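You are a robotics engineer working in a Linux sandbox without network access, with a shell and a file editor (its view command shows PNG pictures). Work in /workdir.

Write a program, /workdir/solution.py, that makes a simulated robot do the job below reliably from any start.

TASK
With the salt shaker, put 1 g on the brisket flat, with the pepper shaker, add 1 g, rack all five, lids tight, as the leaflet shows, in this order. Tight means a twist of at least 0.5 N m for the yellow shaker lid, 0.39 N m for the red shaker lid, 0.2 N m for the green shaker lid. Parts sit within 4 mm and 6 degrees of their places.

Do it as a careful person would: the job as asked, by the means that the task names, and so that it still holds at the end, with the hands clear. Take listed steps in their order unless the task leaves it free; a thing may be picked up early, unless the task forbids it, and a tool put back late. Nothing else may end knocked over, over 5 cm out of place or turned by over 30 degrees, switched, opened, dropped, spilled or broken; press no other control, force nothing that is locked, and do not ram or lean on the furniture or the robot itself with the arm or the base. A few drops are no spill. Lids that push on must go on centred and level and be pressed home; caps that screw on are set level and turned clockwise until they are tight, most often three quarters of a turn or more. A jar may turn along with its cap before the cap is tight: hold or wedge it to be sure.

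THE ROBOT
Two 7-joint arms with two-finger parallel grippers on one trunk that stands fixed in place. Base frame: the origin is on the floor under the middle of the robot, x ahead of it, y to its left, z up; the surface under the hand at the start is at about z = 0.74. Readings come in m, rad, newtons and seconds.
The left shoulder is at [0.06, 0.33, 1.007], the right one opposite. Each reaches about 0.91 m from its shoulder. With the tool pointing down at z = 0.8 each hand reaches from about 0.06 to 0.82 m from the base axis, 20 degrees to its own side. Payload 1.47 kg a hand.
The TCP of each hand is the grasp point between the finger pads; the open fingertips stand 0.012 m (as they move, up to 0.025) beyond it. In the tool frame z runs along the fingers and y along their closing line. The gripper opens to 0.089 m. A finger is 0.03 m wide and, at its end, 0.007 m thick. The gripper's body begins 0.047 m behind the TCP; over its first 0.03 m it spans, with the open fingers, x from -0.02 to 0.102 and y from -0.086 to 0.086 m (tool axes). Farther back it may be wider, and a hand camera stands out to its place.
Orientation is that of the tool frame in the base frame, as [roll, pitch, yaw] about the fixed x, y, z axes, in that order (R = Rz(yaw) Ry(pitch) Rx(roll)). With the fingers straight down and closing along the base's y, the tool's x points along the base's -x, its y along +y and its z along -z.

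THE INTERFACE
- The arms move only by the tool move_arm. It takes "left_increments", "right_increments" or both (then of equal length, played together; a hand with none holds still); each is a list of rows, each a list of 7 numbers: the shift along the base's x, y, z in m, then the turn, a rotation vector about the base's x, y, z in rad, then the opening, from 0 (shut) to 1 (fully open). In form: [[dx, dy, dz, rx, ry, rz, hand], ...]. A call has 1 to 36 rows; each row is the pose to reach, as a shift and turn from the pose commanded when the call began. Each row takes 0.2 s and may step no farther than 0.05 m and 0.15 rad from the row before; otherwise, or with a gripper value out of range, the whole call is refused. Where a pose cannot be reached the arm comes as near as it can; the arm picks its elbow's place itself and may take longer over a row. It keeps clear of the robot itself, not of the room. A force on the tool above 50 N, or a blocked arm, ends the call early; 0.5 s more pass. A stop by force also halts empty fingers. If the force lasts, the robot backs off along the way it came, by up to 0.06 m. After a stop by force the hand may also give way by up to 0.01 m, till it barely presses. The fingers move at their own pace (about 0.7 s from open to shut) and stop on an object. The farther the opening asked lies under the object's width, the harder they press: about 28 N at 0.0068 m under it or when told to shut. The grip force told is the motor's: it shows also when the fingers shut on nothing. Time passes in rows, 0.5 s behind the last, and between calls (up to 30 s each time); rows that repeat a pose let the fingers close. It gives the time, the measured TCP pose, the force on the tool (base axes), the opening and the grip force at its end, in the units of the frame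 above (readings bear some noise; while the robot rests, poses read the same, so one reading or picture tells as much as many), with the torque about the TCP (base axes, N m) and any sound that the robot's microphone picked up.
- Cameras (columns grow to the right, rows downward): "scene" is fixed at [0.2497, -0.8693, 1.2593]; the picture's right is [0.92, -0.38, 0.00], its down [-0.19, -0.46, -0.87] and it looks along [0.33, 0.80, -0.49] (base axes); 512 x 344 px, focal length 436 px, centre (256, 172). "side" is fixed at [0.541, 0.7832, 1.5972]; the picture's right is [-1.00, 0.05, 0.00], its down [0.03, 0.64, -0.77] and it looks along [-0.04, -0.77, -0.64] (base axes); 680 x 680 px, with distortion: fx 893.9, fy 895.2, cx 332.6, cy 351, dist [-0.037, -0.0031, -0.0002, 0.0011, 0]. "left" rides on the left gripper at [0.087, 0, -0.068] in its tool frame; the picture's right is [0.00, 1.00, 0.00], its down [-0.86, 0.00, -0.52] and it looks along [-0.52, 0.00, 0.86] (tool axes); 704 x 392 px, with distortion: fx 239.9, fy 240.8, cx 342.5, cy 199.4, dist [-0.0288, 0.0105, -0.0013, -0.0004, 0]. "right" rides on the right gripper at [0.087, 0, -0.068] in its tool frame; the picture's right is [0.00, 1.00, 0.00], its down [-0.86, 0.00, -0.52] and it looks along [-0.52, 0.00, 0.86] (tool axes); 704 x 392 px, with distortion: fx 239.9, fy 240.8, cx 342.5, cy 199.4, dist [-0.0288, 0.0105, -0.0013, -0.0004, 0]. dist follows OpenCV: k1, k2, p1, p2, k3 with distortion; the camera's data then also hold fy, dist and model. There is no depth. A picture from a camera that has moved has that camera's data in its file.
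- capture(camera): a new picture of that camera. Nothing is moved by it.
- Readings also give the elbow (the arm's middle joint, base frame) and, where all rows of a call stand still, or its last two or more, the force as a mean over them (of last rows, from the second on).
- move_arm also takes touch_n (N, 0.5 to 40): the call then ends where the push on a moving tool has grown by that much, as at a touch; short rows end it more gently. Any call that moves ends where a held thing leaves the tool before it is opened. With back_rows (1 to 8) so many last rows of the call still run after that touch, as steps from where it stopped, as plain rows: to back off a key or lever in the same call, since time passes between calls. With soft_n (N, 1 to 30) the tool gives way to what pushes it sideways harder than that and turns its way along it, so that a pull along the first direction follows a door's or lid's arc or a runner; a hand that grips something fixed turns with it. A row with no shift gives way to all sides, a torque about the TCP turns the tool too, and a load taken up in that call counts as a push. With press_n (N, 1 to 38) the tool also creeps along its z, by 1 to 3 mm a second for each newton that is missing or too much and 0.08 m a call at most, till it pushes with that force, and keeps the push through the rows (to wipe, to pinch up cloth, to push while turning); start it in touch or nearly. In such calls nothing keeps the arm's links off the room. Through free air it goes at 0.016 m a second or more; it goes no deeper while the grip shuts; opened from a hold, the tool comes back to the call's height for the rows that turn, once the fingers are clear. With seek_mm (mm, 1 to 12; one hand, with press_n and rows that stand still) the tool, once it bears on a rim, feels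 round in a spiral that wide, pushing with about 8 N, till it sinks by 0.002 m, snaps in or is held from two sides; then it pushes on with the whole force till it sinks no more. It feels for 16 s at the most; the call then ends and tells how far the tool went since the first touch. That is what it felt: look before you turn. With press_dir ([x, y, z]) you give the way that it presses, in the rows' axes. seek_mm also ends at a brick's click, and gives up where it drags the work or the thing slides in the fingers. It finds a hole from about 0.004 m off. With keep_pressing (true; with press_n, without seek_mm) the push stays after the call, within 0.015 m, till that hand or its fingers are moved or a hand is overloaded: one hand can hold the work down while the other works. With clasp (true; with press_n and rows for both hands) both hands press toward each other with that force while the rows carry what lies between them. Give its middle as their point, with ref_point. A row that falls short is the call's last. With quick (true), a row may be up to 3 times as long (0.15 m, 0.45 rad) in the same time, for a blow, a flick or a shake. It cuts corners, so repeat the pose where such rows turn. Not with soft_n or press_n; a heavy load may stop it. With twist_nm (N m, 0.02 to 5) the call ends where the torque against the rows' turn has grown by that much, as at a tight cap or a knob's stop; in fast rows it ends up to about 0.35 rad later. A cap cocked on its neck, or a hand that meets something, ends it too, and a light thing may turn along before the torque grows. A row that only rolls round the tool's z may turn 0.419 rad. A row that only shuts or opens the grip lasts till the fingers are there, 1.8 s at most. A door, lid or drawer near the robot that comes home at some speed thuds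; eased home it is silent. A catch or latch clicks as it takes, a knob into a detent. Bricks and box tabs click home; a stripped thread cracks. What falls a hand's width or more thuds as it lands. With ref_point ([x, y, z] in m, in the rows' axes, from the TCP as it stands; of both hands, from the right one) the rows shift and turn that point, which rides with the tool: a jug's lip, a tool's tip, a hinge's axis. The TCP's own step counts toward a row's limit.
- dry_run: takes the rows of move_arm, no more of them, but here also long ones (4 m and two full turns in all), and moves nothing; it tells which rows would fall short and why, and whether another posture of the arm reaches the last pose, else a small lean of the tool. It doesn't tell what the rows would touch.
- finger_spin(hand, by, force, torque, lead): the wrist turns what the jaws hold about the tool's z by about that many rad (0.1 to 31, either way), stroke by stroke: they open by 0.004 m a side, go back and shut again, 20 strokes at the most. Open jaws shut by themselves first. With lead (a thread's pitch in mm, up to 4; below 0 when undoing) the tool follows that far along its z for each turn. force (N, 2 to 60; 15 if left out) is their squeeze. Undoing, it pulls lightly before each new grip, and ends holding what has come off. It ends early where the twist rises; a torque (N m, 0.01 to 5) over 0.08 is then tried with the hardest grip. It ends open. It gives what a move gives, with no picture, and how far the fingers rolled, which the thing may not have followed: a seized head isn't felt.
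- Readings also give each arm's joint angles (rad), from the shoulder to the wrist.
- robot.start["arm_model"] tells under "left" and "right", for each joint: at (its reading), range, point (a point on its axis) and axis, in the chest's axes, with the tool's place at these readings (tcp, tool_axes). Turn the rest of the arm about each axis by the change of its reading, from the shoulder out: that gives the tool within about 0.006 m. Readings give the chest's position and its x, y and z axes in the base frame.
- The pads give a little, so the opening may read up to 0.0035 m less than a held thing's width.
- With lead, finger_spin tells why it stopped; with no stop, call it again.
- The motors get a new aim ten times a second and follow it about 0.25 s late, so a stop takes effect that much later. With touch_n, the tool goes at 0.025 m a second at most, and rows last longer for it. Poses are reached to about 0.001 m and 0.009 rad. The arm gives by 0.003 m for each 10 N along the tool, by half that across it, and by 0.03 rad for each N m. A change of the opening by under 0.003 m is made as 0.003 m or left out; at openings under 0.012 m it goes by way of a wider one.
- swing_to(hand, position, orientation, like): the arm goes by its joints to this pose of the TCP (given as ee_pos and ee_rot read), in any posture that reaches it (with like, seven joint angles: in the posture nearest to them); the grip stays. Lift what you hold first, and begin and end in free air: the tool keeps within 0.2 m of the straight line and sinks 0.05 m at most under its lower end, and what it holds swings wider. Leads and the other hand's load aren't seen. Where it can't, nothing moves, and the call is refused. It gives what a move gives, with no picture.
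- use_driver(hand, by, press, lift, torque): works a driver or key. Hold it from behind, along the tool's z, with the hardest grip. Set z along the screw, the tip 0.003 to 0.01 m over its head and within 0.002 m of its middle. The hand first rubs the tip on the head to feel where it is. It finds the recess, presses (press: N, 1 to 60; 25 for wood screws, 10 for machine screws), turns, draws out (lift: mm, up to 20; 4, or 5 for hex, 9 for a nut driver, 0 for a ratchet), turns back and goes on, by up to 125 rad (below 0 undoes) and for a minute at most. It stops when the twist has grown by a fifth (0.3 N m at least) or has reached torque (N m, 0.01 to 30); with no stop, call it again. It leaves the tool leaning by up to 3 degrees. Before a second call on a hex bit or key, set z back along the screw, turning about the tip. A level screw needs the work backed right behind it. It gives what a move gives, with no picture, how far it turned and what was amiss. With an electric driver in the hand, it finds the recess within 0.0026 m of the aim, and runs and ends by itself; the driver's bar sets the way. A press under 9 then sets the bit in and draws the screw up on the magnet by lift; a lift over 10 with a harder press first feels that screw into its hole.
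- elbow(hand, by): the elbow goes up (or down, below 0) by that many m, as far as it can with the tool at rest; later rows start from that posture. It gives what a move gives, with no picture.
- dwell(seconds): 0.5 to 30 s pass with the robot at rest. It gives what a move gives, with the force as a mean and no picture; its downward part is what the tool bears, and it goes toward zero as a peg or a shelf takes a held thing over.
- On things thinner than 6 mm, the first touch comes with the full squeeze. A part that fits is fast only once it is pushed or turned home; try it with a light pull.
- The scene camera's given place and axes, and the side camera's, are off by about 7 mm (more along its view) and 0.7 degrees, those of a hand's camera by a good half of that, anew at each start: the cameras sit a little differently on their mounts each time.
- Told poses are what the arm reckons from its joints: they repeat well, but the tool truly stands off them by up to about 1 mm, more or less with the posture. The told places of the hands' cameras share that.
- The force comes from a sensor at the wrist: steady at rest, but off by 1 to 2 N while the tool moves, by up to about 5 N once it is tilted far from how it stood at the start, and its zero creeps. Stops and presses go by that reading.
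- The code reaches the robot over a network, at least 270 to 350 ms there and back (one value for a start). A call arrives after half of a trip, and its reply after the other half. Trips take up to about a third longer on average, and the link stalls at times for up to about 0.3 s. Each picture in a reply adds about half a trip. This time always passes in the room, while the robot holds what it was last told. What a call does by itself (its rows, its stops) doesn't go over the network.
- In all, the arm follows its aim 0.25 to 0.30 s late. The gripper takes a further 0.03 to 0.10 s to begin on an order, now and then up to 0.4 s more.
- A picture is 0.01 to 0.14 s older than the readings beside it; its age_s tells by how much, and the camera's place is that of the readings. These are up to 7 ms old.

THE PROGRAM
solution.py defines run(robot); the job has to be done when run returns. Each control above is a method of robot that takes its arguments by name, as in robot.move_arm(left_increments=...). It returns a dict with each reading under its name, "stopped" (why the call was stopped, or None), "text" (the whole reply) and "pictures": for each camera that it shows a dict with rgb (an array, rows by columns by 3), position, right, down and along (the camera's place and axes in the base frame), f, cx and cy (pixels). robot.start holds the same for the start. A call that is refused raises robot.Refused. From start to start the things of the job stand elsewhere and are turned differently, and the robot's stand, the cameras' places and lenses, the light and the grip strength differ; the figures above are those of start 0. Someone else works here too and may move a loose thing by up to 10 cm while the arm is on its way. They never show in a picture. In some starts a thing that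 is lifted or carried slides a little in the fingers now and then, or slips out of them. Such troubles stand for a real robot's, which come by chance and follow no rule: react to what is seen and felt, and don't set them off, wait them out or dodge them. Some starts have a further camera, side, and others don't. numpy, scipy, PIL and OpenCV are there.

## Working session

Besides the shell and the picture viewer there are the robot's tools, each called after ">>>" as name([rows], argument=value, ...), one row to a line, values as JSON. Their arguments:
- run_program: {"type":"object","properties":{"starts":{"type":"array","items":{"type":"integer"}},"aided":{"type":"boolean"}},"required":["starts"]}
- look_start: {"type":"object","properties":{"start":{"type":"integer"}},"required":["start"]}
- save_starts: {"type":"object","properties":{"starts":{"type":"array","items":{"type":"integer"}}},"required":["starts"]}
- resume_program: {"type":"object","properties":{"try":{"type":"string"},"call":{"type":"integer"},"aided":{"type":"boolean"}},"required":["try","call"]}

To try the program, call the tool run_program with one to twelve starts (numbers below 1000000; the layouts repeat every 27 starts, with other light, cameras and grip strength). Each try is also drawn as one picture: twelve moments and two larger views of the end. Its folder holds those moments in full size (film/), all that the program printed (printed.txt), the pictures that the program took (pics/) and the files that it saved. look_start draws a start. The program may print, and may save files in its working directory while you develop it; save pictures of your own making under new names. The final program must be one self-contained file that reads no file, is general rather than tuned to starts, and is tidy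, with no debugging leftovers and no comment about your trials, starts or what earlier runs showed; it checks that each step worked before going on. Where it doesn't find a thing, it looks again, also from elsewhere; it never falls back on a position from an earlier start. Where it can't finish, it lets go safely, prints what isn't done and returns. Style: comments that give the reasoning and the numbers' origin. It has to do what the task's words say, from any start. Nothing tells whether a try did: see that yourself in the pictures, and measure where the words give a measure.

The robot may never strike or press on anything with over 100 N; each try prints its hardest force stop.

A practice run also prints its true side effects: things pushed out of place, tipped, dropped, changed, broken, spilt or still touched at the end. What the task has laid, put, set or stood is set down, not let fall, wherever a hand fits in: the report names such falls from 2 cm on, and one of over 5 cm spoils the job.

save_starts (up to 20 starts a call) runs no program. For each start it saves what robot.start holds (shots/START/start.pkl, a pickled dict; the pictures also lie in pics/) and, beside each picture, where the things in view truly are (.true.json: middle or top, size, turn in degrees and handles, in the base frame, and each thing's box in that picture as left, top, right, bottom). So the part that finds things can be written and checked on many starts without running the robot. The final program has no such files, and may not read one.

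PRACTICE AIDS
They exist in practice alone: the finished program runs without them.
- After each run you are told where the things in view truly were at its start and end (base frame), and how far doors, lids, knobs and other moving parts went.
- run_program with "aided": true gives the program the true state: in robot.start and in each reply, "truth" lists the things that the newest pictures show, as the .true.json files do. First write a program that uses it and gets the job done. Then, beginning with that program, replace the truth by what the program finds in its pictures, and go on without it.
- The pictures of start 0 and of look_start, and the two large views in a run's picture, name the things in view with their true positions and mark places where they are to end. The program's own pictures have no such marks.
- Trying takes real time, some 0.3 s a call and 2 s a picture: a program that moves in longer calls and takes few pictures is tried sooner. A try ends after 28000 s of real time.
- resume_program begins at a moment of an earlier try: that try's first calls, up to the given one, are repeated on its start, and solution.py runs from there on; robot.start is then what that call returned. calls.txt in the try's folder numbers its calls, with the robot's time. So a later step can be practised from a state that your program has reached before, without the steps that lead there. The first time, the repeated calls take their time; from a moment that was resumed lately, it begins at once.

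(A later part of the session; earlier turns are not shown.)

>>> run_program(starts=[55,59,62,63,65,67], aided=true)

```text
start 55: the program ran to its end; ended at 326 s after 163 calls; force stops 0; side effects: none; picture: runs/025_start55/film.png
truly, at the start (base frame, m): salt shaker middle [0.543, -0.158, 0.787], turned 168.0 degrees; brisket flat middle [0.605, -0.318, 0.761]; pepper shaker middle [0.402, -0.156, 0.787], turned 89.0 degrees; spice caddy middle [0.675, -0.067, 0.757], turned -94.0 degrees; garlic shaker middle [0.5, 0.176, 0.79], turned -160.0 degrees; paprika shaker middle [0.525, -0.044, 0.79], turned -61.0 degrees; thyme shaker middle [0.851, 0.168, 0.79], turned -93.0 degrees; white shaker lid middle [0.486, 0.087, 0.748], turned -80.0 degrees; black shaker lid middle [0.601, 0.132, 0.748], turned -101.0 degrees; yellow shaker lid middle [0.731, 0.208, 0.748], turned -84.0 degrees; red shaker lid middle [0.695, 0.127, 0.748], turned -104.0 degrees; green shaker lid middle [0.792, 0.135, 0.748], turned -87.0 degrees; small sheet pan middle [0.613, -0.316, 0.749], turned -88.0 degrees; skewer crown middle [0.615, 0.43, 0.757], turned -90.0 degrees; steel skewer middle [0.715, 0.356, 0.818], turned -90.0 degrees
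truly, at the end (base frame, m): salt shaker middle [0.543, -0.158, 0.787], turned 168.0 degrees; brisket flat middle [0.605, -0.318, 0.761]; pepper shaker middle [0.461, -0.151, 0.765], turned -37.0 degrees; spice caddy middle [0.675, -0.067, 0.757], turned -94.0 degrees; garlic shaker middle [0.472, 0.199, 0.79], turned -112.0 degrees; paprika shaker middle [0.525, -0.044, 0.79], turned -61.0 degrees; thyme shaker middle [0.851, 0.168, 0.79], turned -93.0 degrees; white shaker lid middle [0.486, 0.087, 0.748], turned -80.0 degrees; black shaker lid middle [0.601, 0.132, 0.748], turned -101.0 degrees; yellow shaker lid middle [0.731, 0.208, 0.748], turned -84.0 degrees; red shaker lid middle [0.695, 0.127, 0.748], turned -104.0 degrees; green shaker lid middle [0.792, 0.135, 0.748], turned -87.0 degrees; skewer crown middle [0.615, 0.43, 0.757], turned -90.0 degrees; steel skewer middle [0.715, 0.356, 0.818], turned -90.0 degrees; steel skewer middle [0.715, 0.418, 0.818], turned -90.0 degrees; skewer pan middle [0.613, 0.63, 0.752], turned -90.0 degrees
Trouble: test

start 59: the program ran to its end; ended at 264 s after 143 calls; force stops 0; side effects: none; picture: runs/025_start59/film.png
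truly, at the start (base frame, m): salt shaker middle [0.586, -0.112, 0.787], turned -36.0 degrees; brisket flat middle [0.661, -0.391, 0.761]; pepper shaker middle [0.49, -0.039, 0.787], turned -128.0 degrees; spice caddy middle [0.728, -0.114, 0.757], turned -98.0 degrees; garlic shaker middle [0.495, 0.121, 0.79], turned -98.0 degrees; paprika shaker middle [0.486, -0.125, 0.79], turned -33.0 degrees; thyme shaker middle [0.686, 0.28, 0.79], turned -20.0 degrees; white shaker lid middle [0.58, 0.075, 0.748], turned -90.0 degrees; black shaker lid middle [0.63, 0.16, 0.748], turned -90.0 degrees; yellow shaker lid middle [0.738, 0.057, 0.748], turned -108.0 degrees; red shaker lid middle [0.716, 0.156, 0.748], turned -91.0 degrees; green shaker lid middle [0.82, 0.122, 0.748], turned -86.0 degrees; small sheet pan middle [0.669, -0.389, 0.749], turned -91.0 degrees; leaflet middle [0.946, -0.15, 0.873], turned -90.0 degrees; skewer crown middle [0.665, 0.38, 0.757], turned -90.0 degrees
truly, at the end (base frame, m): salt shaker middle [0.586, -0.112, 0.787], turned -36.0 degrees; brisket flat middle [0.661, -0.391, 0.761]; pepper shaker middle [0.341, 0.13, 0.765], turned -72.0 degrees; spice caddy middle [0.728, -0.114, 0.757], turned -98.0 degrees; garlic shaker middle [0.495, 0.121, 0.79], turned -98.0 degrees; paprika shaker middle [0.46, -0.155, 0.762], turned -164.0 degrees; thyme shaker middle [0.686, 0.28, 0.79], turned -20.0 degrees; white shaker lid middle [0.58, 0.075, 0.748], turned -90.0 degrees; black shaker lid middle [0.63, 0.16, 0.748], turned -90.0 degrees; yellow shaker lid middle [0.738, 0.057, 0.748], turned -108.0 degrees; red shaker lid middle [0.716, 0.156, 0.748], turned -91.0 degrees; green shaker lid middle [0.82, 0.122, 0.748], turned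 -86.0 degrees; small sheet pan middle [0.669, -0.389, 0.749], turned -91.0 degrees
Trouble: test

start 62: the program ran to its end; ended at 587 s after 300 calls; force stops 0; side effects: se paprika is still touched; picture: runs/025_start62/film.png
truly, at the start (base frame, m): salt shaker middle [0.381, -0.12, 0.787], turned 97.0 degrees; brisket flat middle [0.565, -0.401, 0.761]; pepper shaker middle [0.519, -0.205, 0.787], turned 149.0 degrees; spice caddy middle [0.694, -0.107, 0.757], turned -96.0 degrees; garlic shaker middle [0.465, 0.055, 0.79], turned -155.0 degrees; paprika shaker middle [0.579, 0.26, 0.79], turned -59.0 degrees; thyme shaker middle [0.819, 0.167, 0.79], turned 174.0 degrees; white shaker lid middle [0.548, 0.058, 0.748], turned -113.0 degrees; black shaker lid middle [0.562, 0.16, 0.748], turned -90.0 degrees; yellow shaker lid middle [0.71, 0.234, 0.748], turned -69.0 degrees; red shaker lid middle [0.657, 0.145, 0.748], turned -113.0 degrees; green shaker lid middle [0.753, 0.081, 0.748], turned -84.0 degrees; small sheet pan middle [0.573, -0.4, 0.749], turned -93.0 degrees; skewer crown middle [0.615, 0.38, 0.757], turned -90.0 degrees; steel skewer middle [0.715, 0.306, 0.818], turned -90.0 degrees; steel skewer middle [0.715, 0.368, 0.818], turned -90.0 degrees
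truly, at the end (base frame, m): salt shaker middle [0.381, -0.12, 0.787], turned 97.0 degrees; brisket flat middle [0.565, -0.401, 0.761]; pepper shaker middle [0.502, 0.267, 0.765], turned 151.0 degrees; spice caddy middle [0.694, -0.107, 0.757], turned -96.0 degrees; garlic shaker middle [0.464, 0.057, 0.79], turned -155.0 degrees; paprika shaker middle [0.421, 0.251, 0.969], turned -17.0 degrees; thyme shaker middle [0.819, 0.167, 0.79], turned 174.0 degrees; white shaker lid middle [0.548, 0.058, 0.748], turned -113.0 degrees; black shaker lid middle [0.562, 0.16, 0.748], turned -90.0 degrees; yellow shaker lid middle [0.71, 0.234, 0.748], turned -69.0 degrees; red shaker lid middle [0.657, 0.145, 0.748], turned -113.0 degrees; green shaker lid middle [0.753, 0.081, 0.748], turned -84.0 degrees; skewer crown middle [0.615, 0.38, 0.757], turned -90.0 degrees; charcoal basket middle [0.432, -0.655, 0.77], turned 0.0 degrees; steel skewer middle [0.715, 0.306, 0.818], turned -90.0 degrees; steel skewer middle [0.715, 0.368, 0.818], turned -90.0 degrees
Trouble: test
Trouble: found no place to stand the paprika shaker
Trouble: found no place to stand the paprika shaker
Trouble: found no place to stand the paprika shaker
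Trouble: found no place to stand the paprika shaker
ABORTED

start 63: the program ran to its end; ended at 314 s after 165 calls; force stops 0; side effects: none; picture: runs/025_start63/film.png
truly, at the start (base frame, m): salt shaker middle [0.502, -0.04, 0.787], turned 37.0 degrees; brisket flat middle [0.615, -0.344, 0.761]; pepper shaker middle [0.465, -0.162, 0.787], turned 49.0 degrees; spice caddy middle [0.693, -0.052, 0.757], turned -94.0 degrees; garlic shaker middle [0.454, 0.052, 0.79], turned -116.0 degrees; paprika shaker middle [0.672, 0.171, 0.79], turned -125.0 degrees; thyme shaker middle [0.787, 0.297, 0.79], turned -18.0 degrees; white shaker lid middle [0.575, 0.113, 0.748], turned -100.0 degrees; black shaker lid middle [0.517, 0.198, 0.748], turned -77.0 degrees; yellow shaker lid middle [0.745, 0.21, 0.748], turned -90.0 degrees; red shaker lid middle [0.662, 0.239, 0.748], turned -79.0 degrees; green shaker lid middle [0.836, 0.144, 0.748], turned -84.0 degrees; small sheet pan middle [0.623, -0.343, 0.749], turned -93.0 degrees; skewer crown middle [0.615, 0.43, 0.757], turned -90.0 degrees
truly, at the end (base frame, m): salt shaker middle [0.502, -0.04, 0.787], turned 37.0 degrees; brisket flat middle [0.615, -0.344, 0.761]; pepper shaker middle [0.338, -0.133, 0.765], turned 67.0 degrees; spice caddy middle [0.693, -0.052, 0.757], turned -94.0 degrees; garlic shaker middle [0.443, 0.077, 0.79], turned -109.0 degrees; paprika shaker middle [0.672, 0.171, 0.79], turned -125.0 degrees; thyme shaker middle [0.787, 0.297, 0.79], turned -18.0 degrees; white shaker lid middle [0.575, 0.113, 0.748], turned -100.0 degrees; black shaker lid middle [0.517, 0.198, 0.748], turned -77.0 degrees; yellow shaker lid middle [0.745, 0.21, 0.748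], turned -90.0 degrees; red shaker lid middle [0.662, 0.239, 0.748], turned -79.0 degrees; green shaker lid middle [0.836, 0.144, 0.748], turned -84.0 degrees; charcoal basket middle [0.432, -0.605, 0.77], turned 0.0 degrees; charcoal briquette middle [0.398, -0.737, 0.754], turned -87.0 degrees; smoker lid middle [0.61, -0.662, 0.792], turned -90.0 degrees; charcoal briquette middle [0.398, -0.811, 0.754], turned -94.0 degrees
Trouble: test

start 65: the program ran to its end; ended at 770 s after 418 calls; force stops 0; side effects: none; picture: runs/025_start65/film.png
truly, at the start (base frame, m): salt shaker middle [0.57, 0.002, 0.787], turned -180.0 degrees; brisket flat middle [0.599, -0.448, 0.761]; pepper shaker middle [0.435, -0.268, 0.787], turned -83.0 degrees; spice caddy middle [0.693, -0.145, 0.757], turned -87.0 degrees; garlic shaker middle [0.543, -0.085, 0.79], turned 92.0 degrees; paprika shaker middle [0.638, 0.22, 0.79], turned 159.0 degrees; thyme shaker middle [0.849, 0.077, 0.79], turned -65.0 degrees; white shaker lid middle [0.657, 0.023, 0.748], turned -91.0 degrees; black shaker lid middle [0.57, 0.117, 0.748], turned -91.0 degrees; yellow shaker lid middle [0.74, 0.13, 0.748], turned -91.0 degrees; red shaker lid middle [0.657, 0.136, 0.748], turned -83.0 degrees; green shaker lid middle [0.758, 0.034, 0.748], turned -92.0 degrees; zucchini slice middle [0.598, 0.68, 0.76], turned 7.0 degrees; skewer pan middle [0.613, 0.53, 0.752], turned -90.0 degrees; white prep board middle [0.635, 0.755, 0.744], turned -90.0 degrees
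truly, at the end (base frame, m): salt shaker middle [0.57, 0.002, 0.787], turned -180.0 degrees; brisket flat middle [0.599, -0.448, 0.761]; pepper shaker middle [0.434, 0.254, 0.765], turned 123.0 degrees; spice caddy middle [0.693, -0.145, 0.757], turned -87.0 degrees; garlic shaker middle [0.543, -0.085, 0.79], turned 92.0 degrees; paprika shaker middle [0.521, 0.198, 0.79], turned -158.0 degrees; thyme shaker middle [0.849, 0.077, 0.79], turned -65.0 degrees; white shaker lid middle [0.657, 0.023, 0.748], turned -91.0 degrees; black shaker lid middle [0.57, 0.117, 0.748], turned -91.0 degrees; yellow shaker lid middle [0.74, 0.13, 0.748], turned -91.0 degrees; red shaker lid middle [0.657, 0.136, 0.748], turned -83.0 degrees; green shaker lid middle [0.758, 0.034, 0.748], turned -92.0 degrees; zucchini slice middle [0.598, 0.68, 0.76], turned 7.0 degrees; skewer pan middle [0.613, 0.53, 0.752], turned -90.0 degrees; leaflet middle [0.896, -0.2, 0.873], turned -90.0 degrees
Trouble: test
Trouble: no hand gets at the fallen pepper shaker
Trouble: no hand gets at the fallen pepper shaker
Trouble: no hand gets at the fallen pepper shaker
Trouble: no hand gets at the fallen pepper shaker
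ABORTED

start 67: the program ran to its end; ended at 323 s after 167 calls; force stops 0; side effects: none; picture: runs/025_start67/film.png
truly, at the start (base frame, m): salt shaker middle [0.451, -0.075, 0.787], turned -15.0 degrees; brisket flat middle [0.619, -0.472, 0.761]; pepper shaker middle [0.488, -0.304, 0.787], turned 163.0 degrees; spice caddy middle [0.661, -0.199, 0.757], turned -72.0 degrees; garlic shaker middle [0.497, 0.094, 0.79], turned 171.0 degrees; paprika shaker middle [0.495, -0.229, 0.79], turned -93.0 degrees; thyme shaker middle [0.621, -0.025, 0.79], turned 7.0 degrees; white shaker lid middle [0.519, -0.018, 0.748], turned -104.0 degrees; black shaker lid middle [0.584, 0.062, 0.748], turned -89.0 degrees; yellow shaker lid middle [0.74, 0.13, 0.748], turned -81.0 degrees; red shaker lid middle [0.665, 0.047, 0.748], turned -94.0 degrees; green shaker lid middle [0.77, -0.022, 0.748], turned -90.0 degrees; skewer crown middle [0.615, 0.28, 0.757], turned -90.0 degrees; steel skewer middle [0.715, 0.206, 0.818], turned -90.0 degrees; steel skewer middle [0.715, 0.268, 0.818], turned -90.0 degrees; steel skewer middle [0.715, 0.33, 0.818], turned -90.0 degrees
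truly, at the end (base frame, m): salt shaker middle [0.451, -0.075, 0.787], turned -15.0 degrees; brisket flat middle [0.619, -0.472, 0.761]; pepper shaker middle [0.338, 0.214, 0.765], turned 90.0 degrees; spice caddy middle [0.674, -0.227, 0.757], turned -72.0 degrees; garlic shaker middle [0.497, 0.094, 0.79], turned 171.0 degrees; paprika shaker middle [0.495, -0.229, 0.79], turned -93.0 degrees; thyme shaker middle [0.42, 0.027, 0.79], turned 118.0 degrees; white shaker lid middle [0.519, -0.018, 0.748], turned -104.0 degrees; black shaker lid middle [0.584, 0.062, 0.748], turned -89.0 degrees; yellow shaker lid middle [0.74, 0.13, 0.748], turned -81.0 degrees; red shaker lid middle [0.665, 0.047, 0.748], turned -94.0 degrees; green shaker lid middle [0.77, -0.022, 0.748], turned -90.0 degrees; charcoal basket middle [0.432, -0.755, 0.77], turned 0.0 degrees; skewer crown middle [0.615, 0.28, 0.757], turned -90.0 degrees; steel skewer middle [0.715, 0.206, 0.818], turned -90.0 degrees; small sheet pan middle [0.627, -0.47, 0.749], turned -86.0 degrees
Trouble: test
```

```bash
cd /workdir; ls; ls runs | tail -20; wc -l src/*.py; cat src/p0_head.py src/p1_vision.py
```

```text
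__pycache__
build.sh
dev
lay.py
mont.py
pics
runs
shots
solution.py
src
start0
v
vv.py
023_start37
023_start38
023_start39
023_start41
023_start42
023_start47
024_start54
024_start56
024_start57
024_start58
024_start60
024_start61
024_start64
024_start66
025_start55
025_start59
025_start62
025_start63
025_start65
025_start67
  211 src/p0_head.py
  408 src/p1_vision.py
  287 src/p2_scene.py
  181 src/p3_arm.py
  267 src/p4_plan.py
  580 src/p5_job.py
 1934 total
"""Season the brisket with salt and pepper, then rack and cap the five shakers.

The leaflet's order is kept: three jars into the rings of their colours, their
lids screwed on, two tins into their rings, their lids pressed on.  Everything
is found with the hand cameras.  Lengths are in m and in the base frame unless
said otherwise; a pose is a pair (TCP position, matrix of the tool's axes).
"""
from dataclasses import dataclass, replace
from functools import lru_cache, partial
from itertools import combinations, product

import cv2
import numpy as np
from scipy import ndimage
from scipy.optimize import least_squares, linear_sum_assignment
from scipy.signal import fftconvolve
from scipy.spatial.transform import Rotation

HANDS = ("left", "right")
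UP = np.array([0.0, 0.0, 1.0])
LEVEL = np.array([1.0, 1.0, 0.0])
DEG = np.pi / 180
BENCH = 0.74

# Things go by their colour.  The sizes below are measured on the things themselves.
JARS = ("green", "red", "yellow")
TINS = ("black", "white")
COLOURS = JARS + TINS
SPICE = {"green": "thyme", "red": "paprika", "yellow": "garlic", "black": "pepper", "white": "salt"}
MEAT_TOP = BENCH + 0.04
CADDY_FLOOR = BENCH + 0.012
CADDY_HALF = np.array([0.112, 0.075])
RING_TOP = BENCH + 0.034
RING_WALL = 0.004
RING_PLACES = {"yellow": (-0.074, 0.036), "red": (0.0, 0.036), "green": (0.074, 0.036),
               "white": (-0.040, -0.036), "black": (0.040, -0.036)}
# Height, radius of the body, radius of the top face: (for a jar, for a tin).
SIZES = {"shaker": ((0.100, 0.023, 0.0214), (0.095, 0.026, 0.0242)),
         "lid": ((0.017, 0.024, 0.0238), (0.017, 0.027, 0.0268)),
         "ring": ((0.022, 0.028, 0.028), (0.022, 0.031, 0.031))}
# How far a lid that is home stands above its shaker's sieve.
LID_CROWN = 0.0035


@dataclass(eq=False)
class Thing:
    """A shaker, a lid or one of the caddy's rings: a cylinder, known by the middle of its top."""
    kind: str
    colour: str
    top: np.ndarray = None
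    stood: np.ndarray = None  # its top when it was last picked up
    placed: bool = False  # a shaker in its ring, a lid on its shaker
    held: bool = False
    lying: float = None  # of a shaker that has fallen over: the azimuth that its sieve faces

    def __post_init__(self):
        self.height, self.radius, self.face_radius = SIZES[self.kind][self.colour in TINS]
        self.name = f"{SPICE[self.colour] if self.kind == 'shaker' else self.colour} {self.kind}"

    @property
    def faint(self):
        """Black against the dark caddy shows too poor an outline to be searched for."""
        return self.colour == "black" and (self.kind == "ring" or self.kind == "lid" and self.placed)

    @property
    def axis(self):
        return UP if self.lying is None else heading(self.lying)

    def gap(self, points):
        """How far these points are from it; below 0 inside."""
        above = (points - self.top) @ self.axis
        return solid_gap(length(points - self.top - above[..., None] * self.axis) - self.radius,
                         np.maximum(above, -self.height - above))


class Trouble(Exception):
    """A step did not work; the message says what was seen or felt."""


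def turn(rotvec):
    return Rotation.from_rotvec(rotvec).as_matrix()


def rotvec_of(matrix):
    return Rotation.from_matrix(matrix).as_rotvec()


def length(v):
    return np.linalg.norm(v, axis=-1)


def unit(v):
    return v / np.maximum(length(v)[..., None], 1e-12)


def heading(azimuth):
    return np.array([np.cos(azimuth), np.sin(azimuth), 0.0])


def azimuth_of(v):
    return np.arctan2(v[..., 1], v[..., 0])


def wrap(angle):
    return (angle + np.pi) % (2 * np.pi) - np.pi


def at_height(point, z):
    return np.array([point[0], point[1], z])


def solid_gap(beside, beyond):
    """Distance to a prism, from the distances to its wall and to its end."""
    return np.hypot(np.maximum(beside, 0), np.maximum(beyond, 0)) + np.minimum(np.maximum(beside, beyond), 0)


def posed(points, pose):
    """Points of the tool frame in the base frame."""
    return pose[0] + points @ pose[1].T


def spokes(count, axis=UP):
    """Unit vectors evenly spread round an axis."""
    first = unit(np.cross([0.0, 1.0, 0.0] if abs(axis[1]) < 0.9 else UP, axis))
    angles = np.arange(count)[:, None] * 2 * np.pi / count
    return np.cos(angles) * first + np.sin(angles) * np.cross(axis, first)


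def cylinder_points(top, radius, height, axis=UP):
    return np.concatenate([top - depth * axis + radius * spokes(12, axis)
                           for depth in np.linspace(0, height, 2 + int(height / 0.02))])


def box_points(low, high, step):
    """Points on the faces of a box."""
    axes = [np.linspace(a, b, int(np.ceil((b - a) / step)) + 1) for a, b in zip(low, high)]
    grid = np.stack(np.meshgrid(*axes, indexing="ij"), -1).reshape(-1, 3)
    return grid[(np.isclose(grid, low) | np.isclose(grid, high)).any(1)]


def ring_top(caddy, colour):
    """Middle of a ring's mouth for a caddy at (x, y, yaw)."""
    along, across = RING_PLACES[colour]
    return at_height(caddy, RING_TOP) + along * heading(caddy[2]) + across * heading(caddy[2] + np.pi / 2)


# ---------------------------------------------------------------- the hand's shape

FULL_OPEN = 0.0888
PAD_HALF = 0.015
# Palm, body, camera and the bracket opposite, as (low corner, high corner) in the tool frame.
BODY_BOXES = [((-0.020, -0.055, -0.077), (0.065, 0.055, -0.047)),
              ((-0.038, -0.055, -0.150), (0.038, 0.055, -0.070)),
              ((0.065, -0.030, -0.090), (0.105, 0.030, -0.047)),
              ((-0.062, -0.025, -0.120), (-0.030, 0.025, -0.080))]


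def fingertip(width):
    """How far the tips stand beyond the TCP: they swing on 55 mm links (12 mm open, 25 mm shut)."""
    return np.sqrt(0.055 ** 2 - (width / 2 - 0.009) ** 2) - 0.030


def finger_boxes(width):
    """Boxes round the finger on the +y side, from its tip up to its links."""
    tip, face = fingertip(width), width / 2
    return [((-PAD_HALF, face, tip - 0.020), (PAD_HALF, face + 0.008, tip)),
            ((-PAD_HALF, face, tip - 0.036), (PAD_HALF, face + 0.013, tip - 0.020)),
            ((-PAD_HALF, face, tip - 0.048), (PAD_HALF, face + 0.024, tip - 0.036)),
            ((-PAD_HALF, face, tip - 0.060), (PAD_HALF, face + 0.034, tip - 0.048)),
            ((-PAD_HALF, 0.030, -0.100), (PAD_HALF, face + 0.042, tip - 0.060))]


@lru_cache(maxsize=None)
def hand_points(width):
    """Points all over the hand and the wrist, in the tool frame."""
    fingers = [box_points(low, high, 0.012) * (1, side, 1)
               for (low, high), side in product(finger_boxes(width), (1, -1))]
    body = [box_points(low, high, 0.018) for low, high in BODY_BOXES]
    return np.concatenate(fingers + body + [cylinder_points(-0.15 * UP, 0.05, 0.15)])


def tool_axes(azimuth, lean):
    """The tool pointing down and leaned towards an azimuth, with its camera on that side."""
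    c, s, lc, ls = np.cos(azimuth), np.sin(azimuth), np.cos(lean), np.sin(lean)
    return np.array([[lc * c, s, ls * c], [lc * s, -c, ls * s], [ls, 0.0, -lc]])


def up_in_tool(lean):
    return np.array([np.sin(lean), 0.0, -np.cos(lean)])


def shifted(pose, shift):
    return pose[0] + shift, pose[1]


def spun(pose, point, rotvec):
    """A pose turned about a point."""
    return point + turn(rotvec) @ (pose[0] - point), turn(rotvec) @ pose[1]


def between(start, end, step, twist):
    """Poses on the straight way from `start` (left out) to `end`, at most a step and a twist apart."""
    shift, rotvec = end[0] - start[0], rotvec_of(end[1] @ start[1].T)
    shares = np.linspace(0, 1, int(max(length(shift) / step, length(rotvec) / twist)) + 2)[1:, None]
    return list(zip(start[0] + shares * shift, turn(shares * rotvec) @ start[1]))


def along(path, step, twist):
    return [pose for start, end in zip(path, path[1:]) for pose in between(start, end, step, twist)]


# ---------------------------------------------------------------- pictures

# Each picture is balanced so that the bench takes this colour; that removes the
# camera's cast and exposure.
WOOD = np.array([175.0, 130.0, 82.0])
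# Channel mixes that are high on a thing and low on wood and on the caddy.  They are
# linear, so blur does not shift their edges.
MIX = {"red": (1.0, -1.0, 0.0), "green": (-1.0, 1.0, 0.0), "yellow": (0.0, 1.0, -1.0),
       "white": (-0.65, 0.0, 1.0), "black": (-0.7, 0.0, 0.0), "light": (0.3, 0.3, 0.3)}


def shade_of(rgb, light=1.0):
    """Name of each balanced colour: one of COLOURS, or "" for wood and the rest.

    A sheen adds to all channels alike, so hues go by the channels' differences.
    """
    r, g, b = np.moveaxis(np.asarray(rgb, float), -1, 0)
    warm, ochre = r - g, g - b
    grey = (np.abs(warm) < 6 + 0.12 * r) & (ochre < 6 + 0.17 * r)
    return np.select([(warm < -2 - 0.08 * g) & (ochre > 3), (warm > 12 + 0.22 * r) & (ochre < 0.45 * warm),
                      (ochre > 1.6 * warm) & (ochre > 10 + 0.25 * r), grey & (r < 0.75 * light * WOOD[0]), grey],
                     ["green", "red", "yellow", "black", "white"], "")


class View:
    """One picture of a hand camera, with the geometry to go between pixels and space."""

    def __init__(self, picture, hand, pose, width, mount, usual_gains):
        self.hand = hand
        self.told_place = np.array(picture["position"], float)
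        self.told_axes = Rotation.from_matrix(
            np.column_stack([picture[k] for k in ("right", "down", "along")])).as_matrix()
        self.focal = np.array([picture["f"], picture.get("fy", picture["f"])])
        self.middle = np.array([picture["cx"], picture["cy"]])
        self.dist = np.array(picture.get("dist", np.zeros(5)), float)
        self.mount(mount)
        raw = picture["rgb"].astype(np.float32)
        self.clear = np.zeros(raw.shape[:2], np.uint8)
        self.clear[3:-12, 3:-3] = 1  # the palm shows along the lower border
        for (low, high), side in product(finger_boxes(width)[:4], (1, -1)):
            self.hide(self.clear, posed(box_points(low, high, 1.0) * (1, side, 1), pose), 6)
        self.gains = self._wood_gains(raw, usual_gains)
        self.rgb = raw * np.float32(self.gains)

    def mount(self, error):
        """Allow for the camera's seat on its mount: a shift and a turn in its own axes."""
        self.place = self.told_place + self.told_axes @ error[:3]
        self.axes = self.told_axes @ turn(error[3:])
        self.top_views = {}

    def _wood_gains(self, raw, usual):
        sample = raw[::4, ::4][self.clear[::4, ::4] > 0] + 1.0
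        r, g, b = sample.T
        brown = (r > 70) & (r < 250) & (g > 0.58 * r) & (g < 0.92 * r) & (b > 0.42 * g) & (b < 0.80 * g)
        if brown.mean() < 0.12 and usual is not None:
            return usual
        return WOOD / np.median(sample[brown] if brown.any() else sample, axis=0)

    def pixels(self, points):
        local = (points - self.place) @ self.axes
        depth = np.maximum(local[..., 2], 1e-3)
        x, y = local[..., 0] / depth, local[..., 1] / depth
        k1, k2, p1, p2, k3 = self.dist
        r2 = np.minimum(x * x + y * y, 4.0)
        radial = 1 + r2 * (k1 + r2 * (k2 + r2 * k3))
        bent = np.stack([x * radial + 2 * p1 * x * y + p2 * (r2 + 2 * x * x),
                         y * radial + p1 * (r2 + 2 * y * y) + 2 * p2 * x * y], -1)
        return np.clip(bent * self.focal + self.middle, -9999, 9999)

    def hide(self, mask, points, border):
        """Strike a convex body, and a border of so many pixels, from a mask."""
        if np.min((points - self.place) @ self.axes[:, 2]) > 0.005:
            hull = cv2.convexHull(self.pixels(points).astype(np.int32))
            cv2.fillConvexPoly(mask, hull, 0)
            cv2.polylines(mask, [hull], True, 0, 2 * border)

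    def clear_above(self, z, things):
        """Mask of what is hidden neither by the fingers nor by the things' parts above height z."""
        mask = self.clear.copy()
        for thing in things:
            points = cylinder_points(thing.top, thing.radius, thing.height, thing.axis)
            if points[:, 2].max() > z + 0.005:
                self.hide(mask, np.maximum(points, (-np.inf, -np.inf, z)), 3)
        return mask

    @staticmethod
    def sample(image, pixels):
        """Values of an image at a row or grid of pixels; 0 outside the picture."""
        grid = np.float32(pixels if pixels.ndim == 3 else pixels[None])
        values = cv2.remap(image, grid[..., 0], grid[..., 1], cv2.INTER_LINEAR)
        return values if pixels.ndim == 3 else values[0]

    def top_view(self, z):
        """The picture laid onto the level plane at height z."""
        if z not in self.top_views:
            self.top_views[z] = self.sample(self.rgb, self.pixels(FINE.at(z)))
        return self.top_views[z]

    def colours(self, points, mask):
        """Balanced colours at those of the points that the mask leaves in view."""
        pixels = self.pixels(points)
        return self.sample(self.rgb, pixels)[self.sample(mask, pixels) > 0]

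    def edges(self, points, outward, axis, mixes, reach):
        """Look across an outline, `reach` pixels to both sides, for where its colour ends.

        Gives the edge pixels, the outline's normals, and which points had an edge.
        """
        start = self.pixels(points)
        normal = unit((self.pixels(points + 1e-3 * np.cross(axis, outward)) - start)[:, ::-1] * (1, -1))
        normal *= np.sign(np.sum(normal * (self.pixels(points + 1e-3 * outward) - start), 1))[:, None]
        steps = np.arange(-reach - 2.0, reach + 2.01, 0.25)
        profile = np.sum(self.sample(self.rgb, start[:, None] + steps[:, None] * normal[:, None])
                         * mixes[:, None], -1)
        fall = -4 * ndimage.gaussian_filter1d(profile, 3.0, axis=1, order=1, mode="nearest")[:, 7:-7]
        steps = steps[7:-7]
        best = np.clip(np.argmax(fall * np.exp(-0.25 * (steps / reach) ** 2), 1), 1, len(steps) - 2)
        before, peak, after = (fall[np.arange(len(best)), best + k] for k in (-1, 0, 1))
        bend = np.minimum(before - 2 * peak + after, -1e-6)
        offset = steps[best] + 0.25 * np.clip(0.5 * (before - after) / bend, -2, 2)
        # 2.5 grey levels a pixel is above the wood's grain and the camera's noise.
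        return start + offset[:, None] * normal, normal, (peak > 2.5) & (np.abs(offset) < reach)


def outline_of(view, thing, top, axis):
    """The edges of a thing that show cleanly: offsets from its top, their outward sense, their mixes."""
< truncated lines 379-383 >
...  near = outward @ towards > thing.radius
    wall_shows = (length(view.pixels(top + offsets - thing.height * axis) - view.pixels(top + offsets))
                  * np.abs(outward @ unit(towards - axis * (towards @ axis)))) > 2.5
    keep = np.ones(len(outward), bool)
    if thing.kind == "ring":
        # No wall shows outside the rim's far half, nor inside its near half.  The black
        # ring's rim is as grey as the caddy, so there the edges to its darker walls serve.
        inner = ~near if thing.colour == "black" else near
        offsets[inner] -= RING_WALL * outward[inner]
        outward[inner] *= -1
        if thing.colour == "black":
            mixes[:] = MIX["light"]
    elif thing.kind == "lid" and thing.colour == "black":
        offsets[near] -= thing.height * axis  # top and wall look alike, so take the foot
    elif thing.kind == "lid":
        mixes[near] = MIX["light"]  # the wall is darker than the top
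        keep = ~near | wall_shows
    return offsets[keep], outward[keep], mixes[keep]


def fit_top(view, thing, guess, mask, axis=UP, freedom=np.eye(3)[:2], reaches=(5.0, 3.0, 2.0)):
    """Move a thing's outline onto the edges in a picture, along the rows of `freedom`.

    Gives its top, the share of the visible outline that lies on an edge, and the visible share.
    """
    top = np.array(guess, float)
    for reach in reaches:
        offsets, outward, mixes = outline_of(view, thing, top, axis)
        if len(offsets) < 12:
            return top, 0.0, 0.0
        edge, normal, found = view.edges(top + offsets, outward, axis, mixes, reach)
        visible = view.sample(mask, view.pixels(top + offsets)) > 0
        found &= visible
        if found.sum() < 8:
            return top, 0.0, visible.mean()

        def misfit(middle):
            return np.sum((view.pixels(middle + offsets) - edge) * normal, 1)[found]

        # Reweighted least squares in mm: stray edges lose their say as the tolerance narrows.
        # Blur and shade swell or shrink a whole outline by up to a pixel; that is the last unknown.
        error, step = misfit(top), np.zeros(len(freedom) + 1)
        slope = np.column_stack([misfit(top + 1e-3 * way) - error for way in freedom] + [np.ones(len(error))])
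        for tolerance in reach / np.array([1.2, 2.0, 3.0, 4.0]):
            weight = 1 / (1 + ((error + slope @ step) / tolerance) ** 2) ** 2
            step = -np.linalg.solve(slope.T @ (slope * weight[:, None]) + np.diag([0.02] * len(freedom) + [4.0]),
                                    slope.T @ (error * weight))
        top = top + 1e-3 * step[:-1] @ freedom
    # An edge counts within a pixel or 0.6 mm, whichever is more.
    tolerance = max(1.0, 0.0006 * view.focal[0] / length(top - view.place))
    return top, np.sum(np.abs(misfit(top) + np.clip(step[-1], -1, 1)) < tolerance) / visible.sum(), visible.mean()


LABEL = (0.028, 0.060)  # a label reaches from and to so far under its shaker's top
DISC = np.concatenate([spokes(int(6 + 40 * k)) * k for k in np.linspace(0.1, 0.85, 7)])


def face_fits(view, thing, top, mask):
    """Is there the plain coloured face of a lid, the rim of a ring, or a pale sieve with its holes?"""
    if thing.kind == "ring":
        rim = view.colours(top + (thing.radius - RING_WALL / 2) * spokes(36), mask)
        floor = view.colours(top + 0.6 * thing.radius * DISC, mask)
        if len(rim) < 12 or len(floor) < 30:
            return False
        return thing.colour == "black" or (
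            np.mean(shade_of(rim, 0.6) == thing.colour) > 0.4
            and np.median(rim @ MIX[thing.colour]) > np.percentile(floor @ MIX[thing.colour], 25) + 6)
    colours = view.colours(top + thing.face_radius * DISC, mask)
    around = view.colours(top + 1.5 * thing.radius * spokes(24), mask)
    if len(colours) < 60 or len(around) < 6:
        return False
    bright = colours.mean(1)
    jumps = np.percentile(np.abs(np.diff(bright)), 85)
    if thing.kind == "lid":
        # A sheen changes slowly across a lid; a sieve's holes make sudden dark spots.
        # Black and white are told apart against the bench, which shares the lid's light.
        shades = shade_of(colours, np.percentile(around[:, 0], 75) / WOOD[0])
        wanted = TINS if thing.placed and thing.colour in TINS else thing.colour
        return np.mean(np.isin(shades, wanted)) > 0.8 and jumps < 0.07 * (np.median(bright) + 60)
    # A tin's sieve is bare metal and may mirror the dark hand.
    plate = shade_of(np.median(colours[bright >= np.median(bright)], axis=0))
    return plate in TINS and jumps > 0.09 * np.median(bright)


class Grid:
    """A level raster over the bench."""

    def __init__(self, step):
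        self.low, self.step = np.array([0.24, -0.70]), step
        axes = [np.arange(a, b, step) for a, b in zip(self.low, (1.06, 0.56))]
        self.xy = np.stack(np.meshgrid(*axes, indexing="ij"), -1)

    def at(self, z):
        return np.dstack([self.xy, np.full(self.xy.shape[:2], z)])

    def cells(self, points):
        index = np.rint((points[..., :2] - self.low) / self.step).astype(int)
        index = np.clip(index, 0, np.array(self.xy.shape[:2]) - 1)
        return index[..., 0], index[..., 1]


FINE = Grid(0.0025)


def round_spots(image, radius, count):
    """Places in a top view where a patch of high values ends in a circle of this radius."""
    gx, gy = np.gradient(cv2.GaussianBlur(image, (0, 0), 0.7))
    slope = (gx + 1j * gy) / (np.hypot(gx, gy) + 4.0)  # its direction counts, its steepness hardly
    half = int(radius / FINE.step) + 3
    dx, dy = np.mgrid[-half:half + 1, -half:half + 1]
    band = np.exp(-0.5 * (np.hypot(dx, dy) - radius / FINE.step) ** 2)
    circle = band / band.sum() * np.exp(-1j * np.arctan2(dy, dx))
    score = fftconvolve(np.complex64(slope), np.complex64(circle), "same").real.copy()
    peaks = np.argwhere((score == cv2.dilate(score, np.ones((9, 9), np.uint8))) & (score > 0.2))
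    return FINE.xy[tuple(peaks[np.argsort(-score[tuple(peaks.T)])[:count]].T)]


class Sighting:
    """The middle of a thing's top as a ray of the camera, which can be traced anew for a better mount."""

    def __init__(self, view, top, quality):
        self.hand, self.told_place, self.told_axes = view.hand, view.told_place, view.told_axes
        self.top, self.quality = top, quality
        self.ray = (top - view.place) @ view.axes
        # Half a pixel on the level plane, and the steadiness of the told camera place.
        self.doubt = 0.0001 + 0.5 * (self.ray @ self.ray) / (view.focal[0] * (view.place[2] - top[2]))


def traced(seen, mounts):
    """Where the rays of these sightings meet the heights of their things."""
    error = np.array([mounts[s.hand] for s in seen])
    axes = np.array([s.told_axes for s in seen])
    place = np.array([s.told_place for s in seen]) + np.einsum("nij,nj->ni", axes, error[:, :3])
    ray = np.einsum("nij,njk,nk->ni", axes, turn(error[:, 3:]), np.array([s.ray for s in seen]))
    return place + ray * ((np.array([s.top[2] for s in seen]) - place[:, 2]) / ray[:, 2])[:, None]


def sighting_at(view, thing, guess, mask, expected=False):
    """The thing within about 4 mm of this place, if both its outline and its face are there.

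    Where it is expected, a clean outline will do: the hand's shadow changes the face's colour.
    """
    reach = np.clip(0.004 * view.focal[0] / length(guess - view.place), 5.0, 10.0)
    top, match, visible = fit_top(view, thing, guess, mask, reaches=(reach, 3.0, 2.0))
    if match > 0.68 and visible > 0.55 and (expected and match > 0.8 or face_fits(view, thing, top, mask)):
        return Sighting(view, top, match * visible)
    return None


def search(view, thing, z):
    """Sightings of whatever looks like this thing, with its top at height z, in a whole picture."""
    sieve = thing.kind == "shaker"
    image = view.top_view(z) @ np.float32(MIX["white" if sieve else thing.colour])
    guesses = [at_height(xy, z) for xy in round_spots(image, thing.face_radius, 10 if sieve else 5)]
    seen = [sighting_at(view, thing, guess, view.clear) for guess in guesses
            if thing.kind == "ring" or face_fits(view, thing, guess, view.clear)]
    return [sighting for sighting in seen if sighting]


def label_votes(view, shaker, mask):
    """How much of each colour a shaker's label shows to this camera, by COLOURS."""
    towards = (view.place - shaker.top) * LEVEL
    if length(towards) < 0.3 * (view.place[2] - shaker.top[2]):
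        return np.zeros(len(COLOURS))
    # All labels cover the band from 40 to 60 mm under the top.
    points = np.array([shaker.top + shaker.radius * way - depth * UP for way in spokes(36)
                       if way @ unit(towards) > 0.6 for depth in np.linspace(0.04, 0.06, 5)])
    shades = shade_of(view.colours(points, mask), 0.6)  # walls get less light than the bench
    return np.array([np.sum(shades == colour) for colour in COLOURS]) / len(points)


def lying_pattern(shaker):
    """Points on and round a shaker that lies with its middle at the origin and its sieve towards +x.

    Gives them with the weights that each lends to the cues: its label's colour, any colour but the wood's.
    """
    half, radius, points, weights = shaker.height / 2, shaker.radius, [], []
    for x, y in product(np.linspace(-1, 1, 14) * (half - 0.004), np.array([-0.65, 0.0, 0.65]) * radius):
        label = LABEL[0] < half - x < LABEL[1]
        clear_glass = shaker.colour in JARS and half - x < LABEL[0]
        points += [(x, y, np.sqrt(radius ** 2 - y * y)), (x, np.sign(y) * (radius + 0.009), 0.0) if y else
                   (np.sign(x) * (half + 0.014), 0.4 * x, 0.0)]
        weights += [(2.0 if label else -0.5, 0.0 if clear_glass else 1.0), (-0.25, -0.5)]
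    return np.array(points), np.array(weights) / len(points)


def lying_cues(view, colour):
    """Per pixel: whether it has this label's colour, and how unlike wood it is."""
    rgb = cv2.GaussianBlur(view.rgb, (0, 0), 1.0)
    hue = np.diff(np.log(rgb + 8), axis=-1) - np.diff(np.log(WOOD + 8))
    return np.float32(np.dstack([shade_of(rgb, 0.8) == colour, np.clip(length(hue / (0.09, 0.18)) - 0.6, 0, 1)]))


def holes_at(views, masks, middle, axis):
    """How spotted an upright face is in the pictures that look at it; 0.04 (a plain one) if none does."""
    first = np.cross(UP, axis)
    points = middle + 0.02 * (DISC[:, :1] * first + DISC[:, 1:2] * UP)
    spotted, weights = [0.04], [0.02]
    for view, mask in zip(views, masks):
        bright, facing = view.colours(points, mask).sum(-1), unit(view.place - middle) @ axis
        if facing > 0.35 and len(bright) > 0.8 * len(points):
            spotted.append(np.percentile(np.abs(np.diff(bright)), 85) / (np.median(bright) + 60))
            weights.append(facing ** 2)
    return np.average(spotted, weights=weights)


def find_lying(views, shaker, others, allowed):
    """The top of a shaker that lies on an allowed part of the bench, and its sieve's azimuth; or None."""
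    masks = [np.float32(view.clear_above(BENCH, others) > 0) for view in views]
    cues = [lying_cues(view, shaker.colour) * mask[..., None] for view, mask in zip(views, masks)]
    pattern, weights = lying_pattern(shaker)

    def seen_at(points):
        """The cues at a grid of points, as a mean over the pictures that show them."""
        pixels = [view.pixels(points) for view in views]
        count = sum(View.sample(mask, p) for mask, p in zip(masks, pixels))
        return sum(View.sample(cue, p) for cue, p in zip(cues, pixels)) / (count + 0.5)[..., None]

    def best_of(middle, shifts, azimuths):
        tries = [(middle + (dx, dy, 0), azimuth) for dx, dy, azimuth in product(shifts, shifts, azimuths)]
        points = np.array([place + pattern @ turn(azimuth * UP).T for place, azimuth in tries])
        scores = np.sum(seen_at(points) * weights, (1, 2))
        return scores.max(), *tries[np.argmax(scores)]

    # The label shows from all sides, so patches of its colour tell where to try the whole shape.
    patches = allowed * cv2.GaussianBlur(seen_at(COARSE.at(BENCH + 1.7 * shaker.radius))[..., 0], (0, 0), 2.0)
    peaks = np.argwhere((patches == cv2.dilate(patches, np.ones((7, 7), np.uint8))) & (patches > 0.2))
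    rough = [best_of(at_height(COARSE.xy[tuple(peak)], BENCH + shaker.radius), np.arange(-2, 3) * 0.007,
                     np.arange(24) * 15 * DEG) for peak in peaks[np.argsort(-patches[tuple(peaks.T)])[:5]]]
    score, middle, azimuth = max(rough, key=lambda fit: fit[0], default=(0.0, None, None))
    DBG.append(score)
    if score < 0.3:
        return None
    ends = []
    for end in (azimuth, azimuth + np.pi):
        score, place, end = best_of(middle, np.arange(-4, 5) * 0.003, end + np.arange(-3, 4) * 4 * DEG)
        top = place + shaker.height / 2 * heading(end)
        ends.append((score + 2 * holes_at(views, masks, top, heading(end)), top, end))
        DBG.append((score, holes_at(views, masks, top, heading(end))))
    return max(ends, key=lambda fit: fit[0])[1:]


DBG = []


def bare_bench(view):
    """Mask of the pixels that surely show the bench: smooth, wood-coloured, and part of a large patch."""
    rgb = cv2.GaussianBlur(view.rgb, (0, 0), 0.8)
    r, g, b = np.moveaxis(rgb, -1, 0)
    wood = (r > 60) & (g > 0.64 * r) & (g < 0.86 * r) & (b > 0.48 * g) & (b < 0.82 * g) & (view.clear > 0)
    if not wood.any():
        return np.uint8(wood)
    # Polished steel mirrors the wood's colour, but has sharper edges than its grain.
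    rough = cv2.morphologyEx(np.log(rgb + 20), cv2.MORPH_GRADIENT, np.ones((3, 3), np.uint8)).max(-1)
    wood = np.uint8(wood & (rough < max(0.085, 2.5 * np.median(rough[wood]))))
    labels, _ = ndimage.label(cv2.erode(wood, cv2.getStructuringElement(cv2.MORPH_ELLIPSE, (5, 5))))
    return np.uint8((labels > 0) & (np.bincount(labels.ravel())[labels] > 2500))


def meat_sighting(view, mask):
    """Middle of the brisket's top, if the picture shows all of it."""
    pixels = view.pixels(FINE.at(MEAT_TOP - 0.005))
    r, g, b = np.moveaxis(cv2.GaussianBlur(view.sample(view.rgb, pixels), (0, 0), 1.5), -1, 0)
    shown = np.pad(view.sample(mask, pixels)[1:-1, 1:-1], 1) > 0
    # Meat is redder than the caddy, and has less ochre in it than the bench and the floor.
    meaty = np.uint8(shown & (r - g > 28) & (g - b < 0.35 * (r - g)))
    disc = cv2.getStructuringElement(cv2.MORPH_ELLIPSE, (17, 17))
    meaty = ndimage.binary_fill_holes(cv2.morphologyEx(meaty, cv2.MORPH_CLOSE, np.ones((5, 5), np.uint8)))
    labels, count = ndimage.label(cv2.morphologyEx(np.uint8(meaty), cv2.MORPH_OPEN, disc))
    for blob in (labels == k for k in range(1, count + 1)):
        # The flat is about 0.19 by 0.12 m with round corners.
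        if 0.014 < blob.sum() * FINE.step ** 2 < 0.028:
            border = (cv2.dilate(np.uint8(blob), np.ones((7, 7), np.uint8)) > 0) & ~blob
            if shown[border].mean() > 0.85:
                return at_height(FINE.xy[blob].mean(0), MEAT_TOP)
    return None
```

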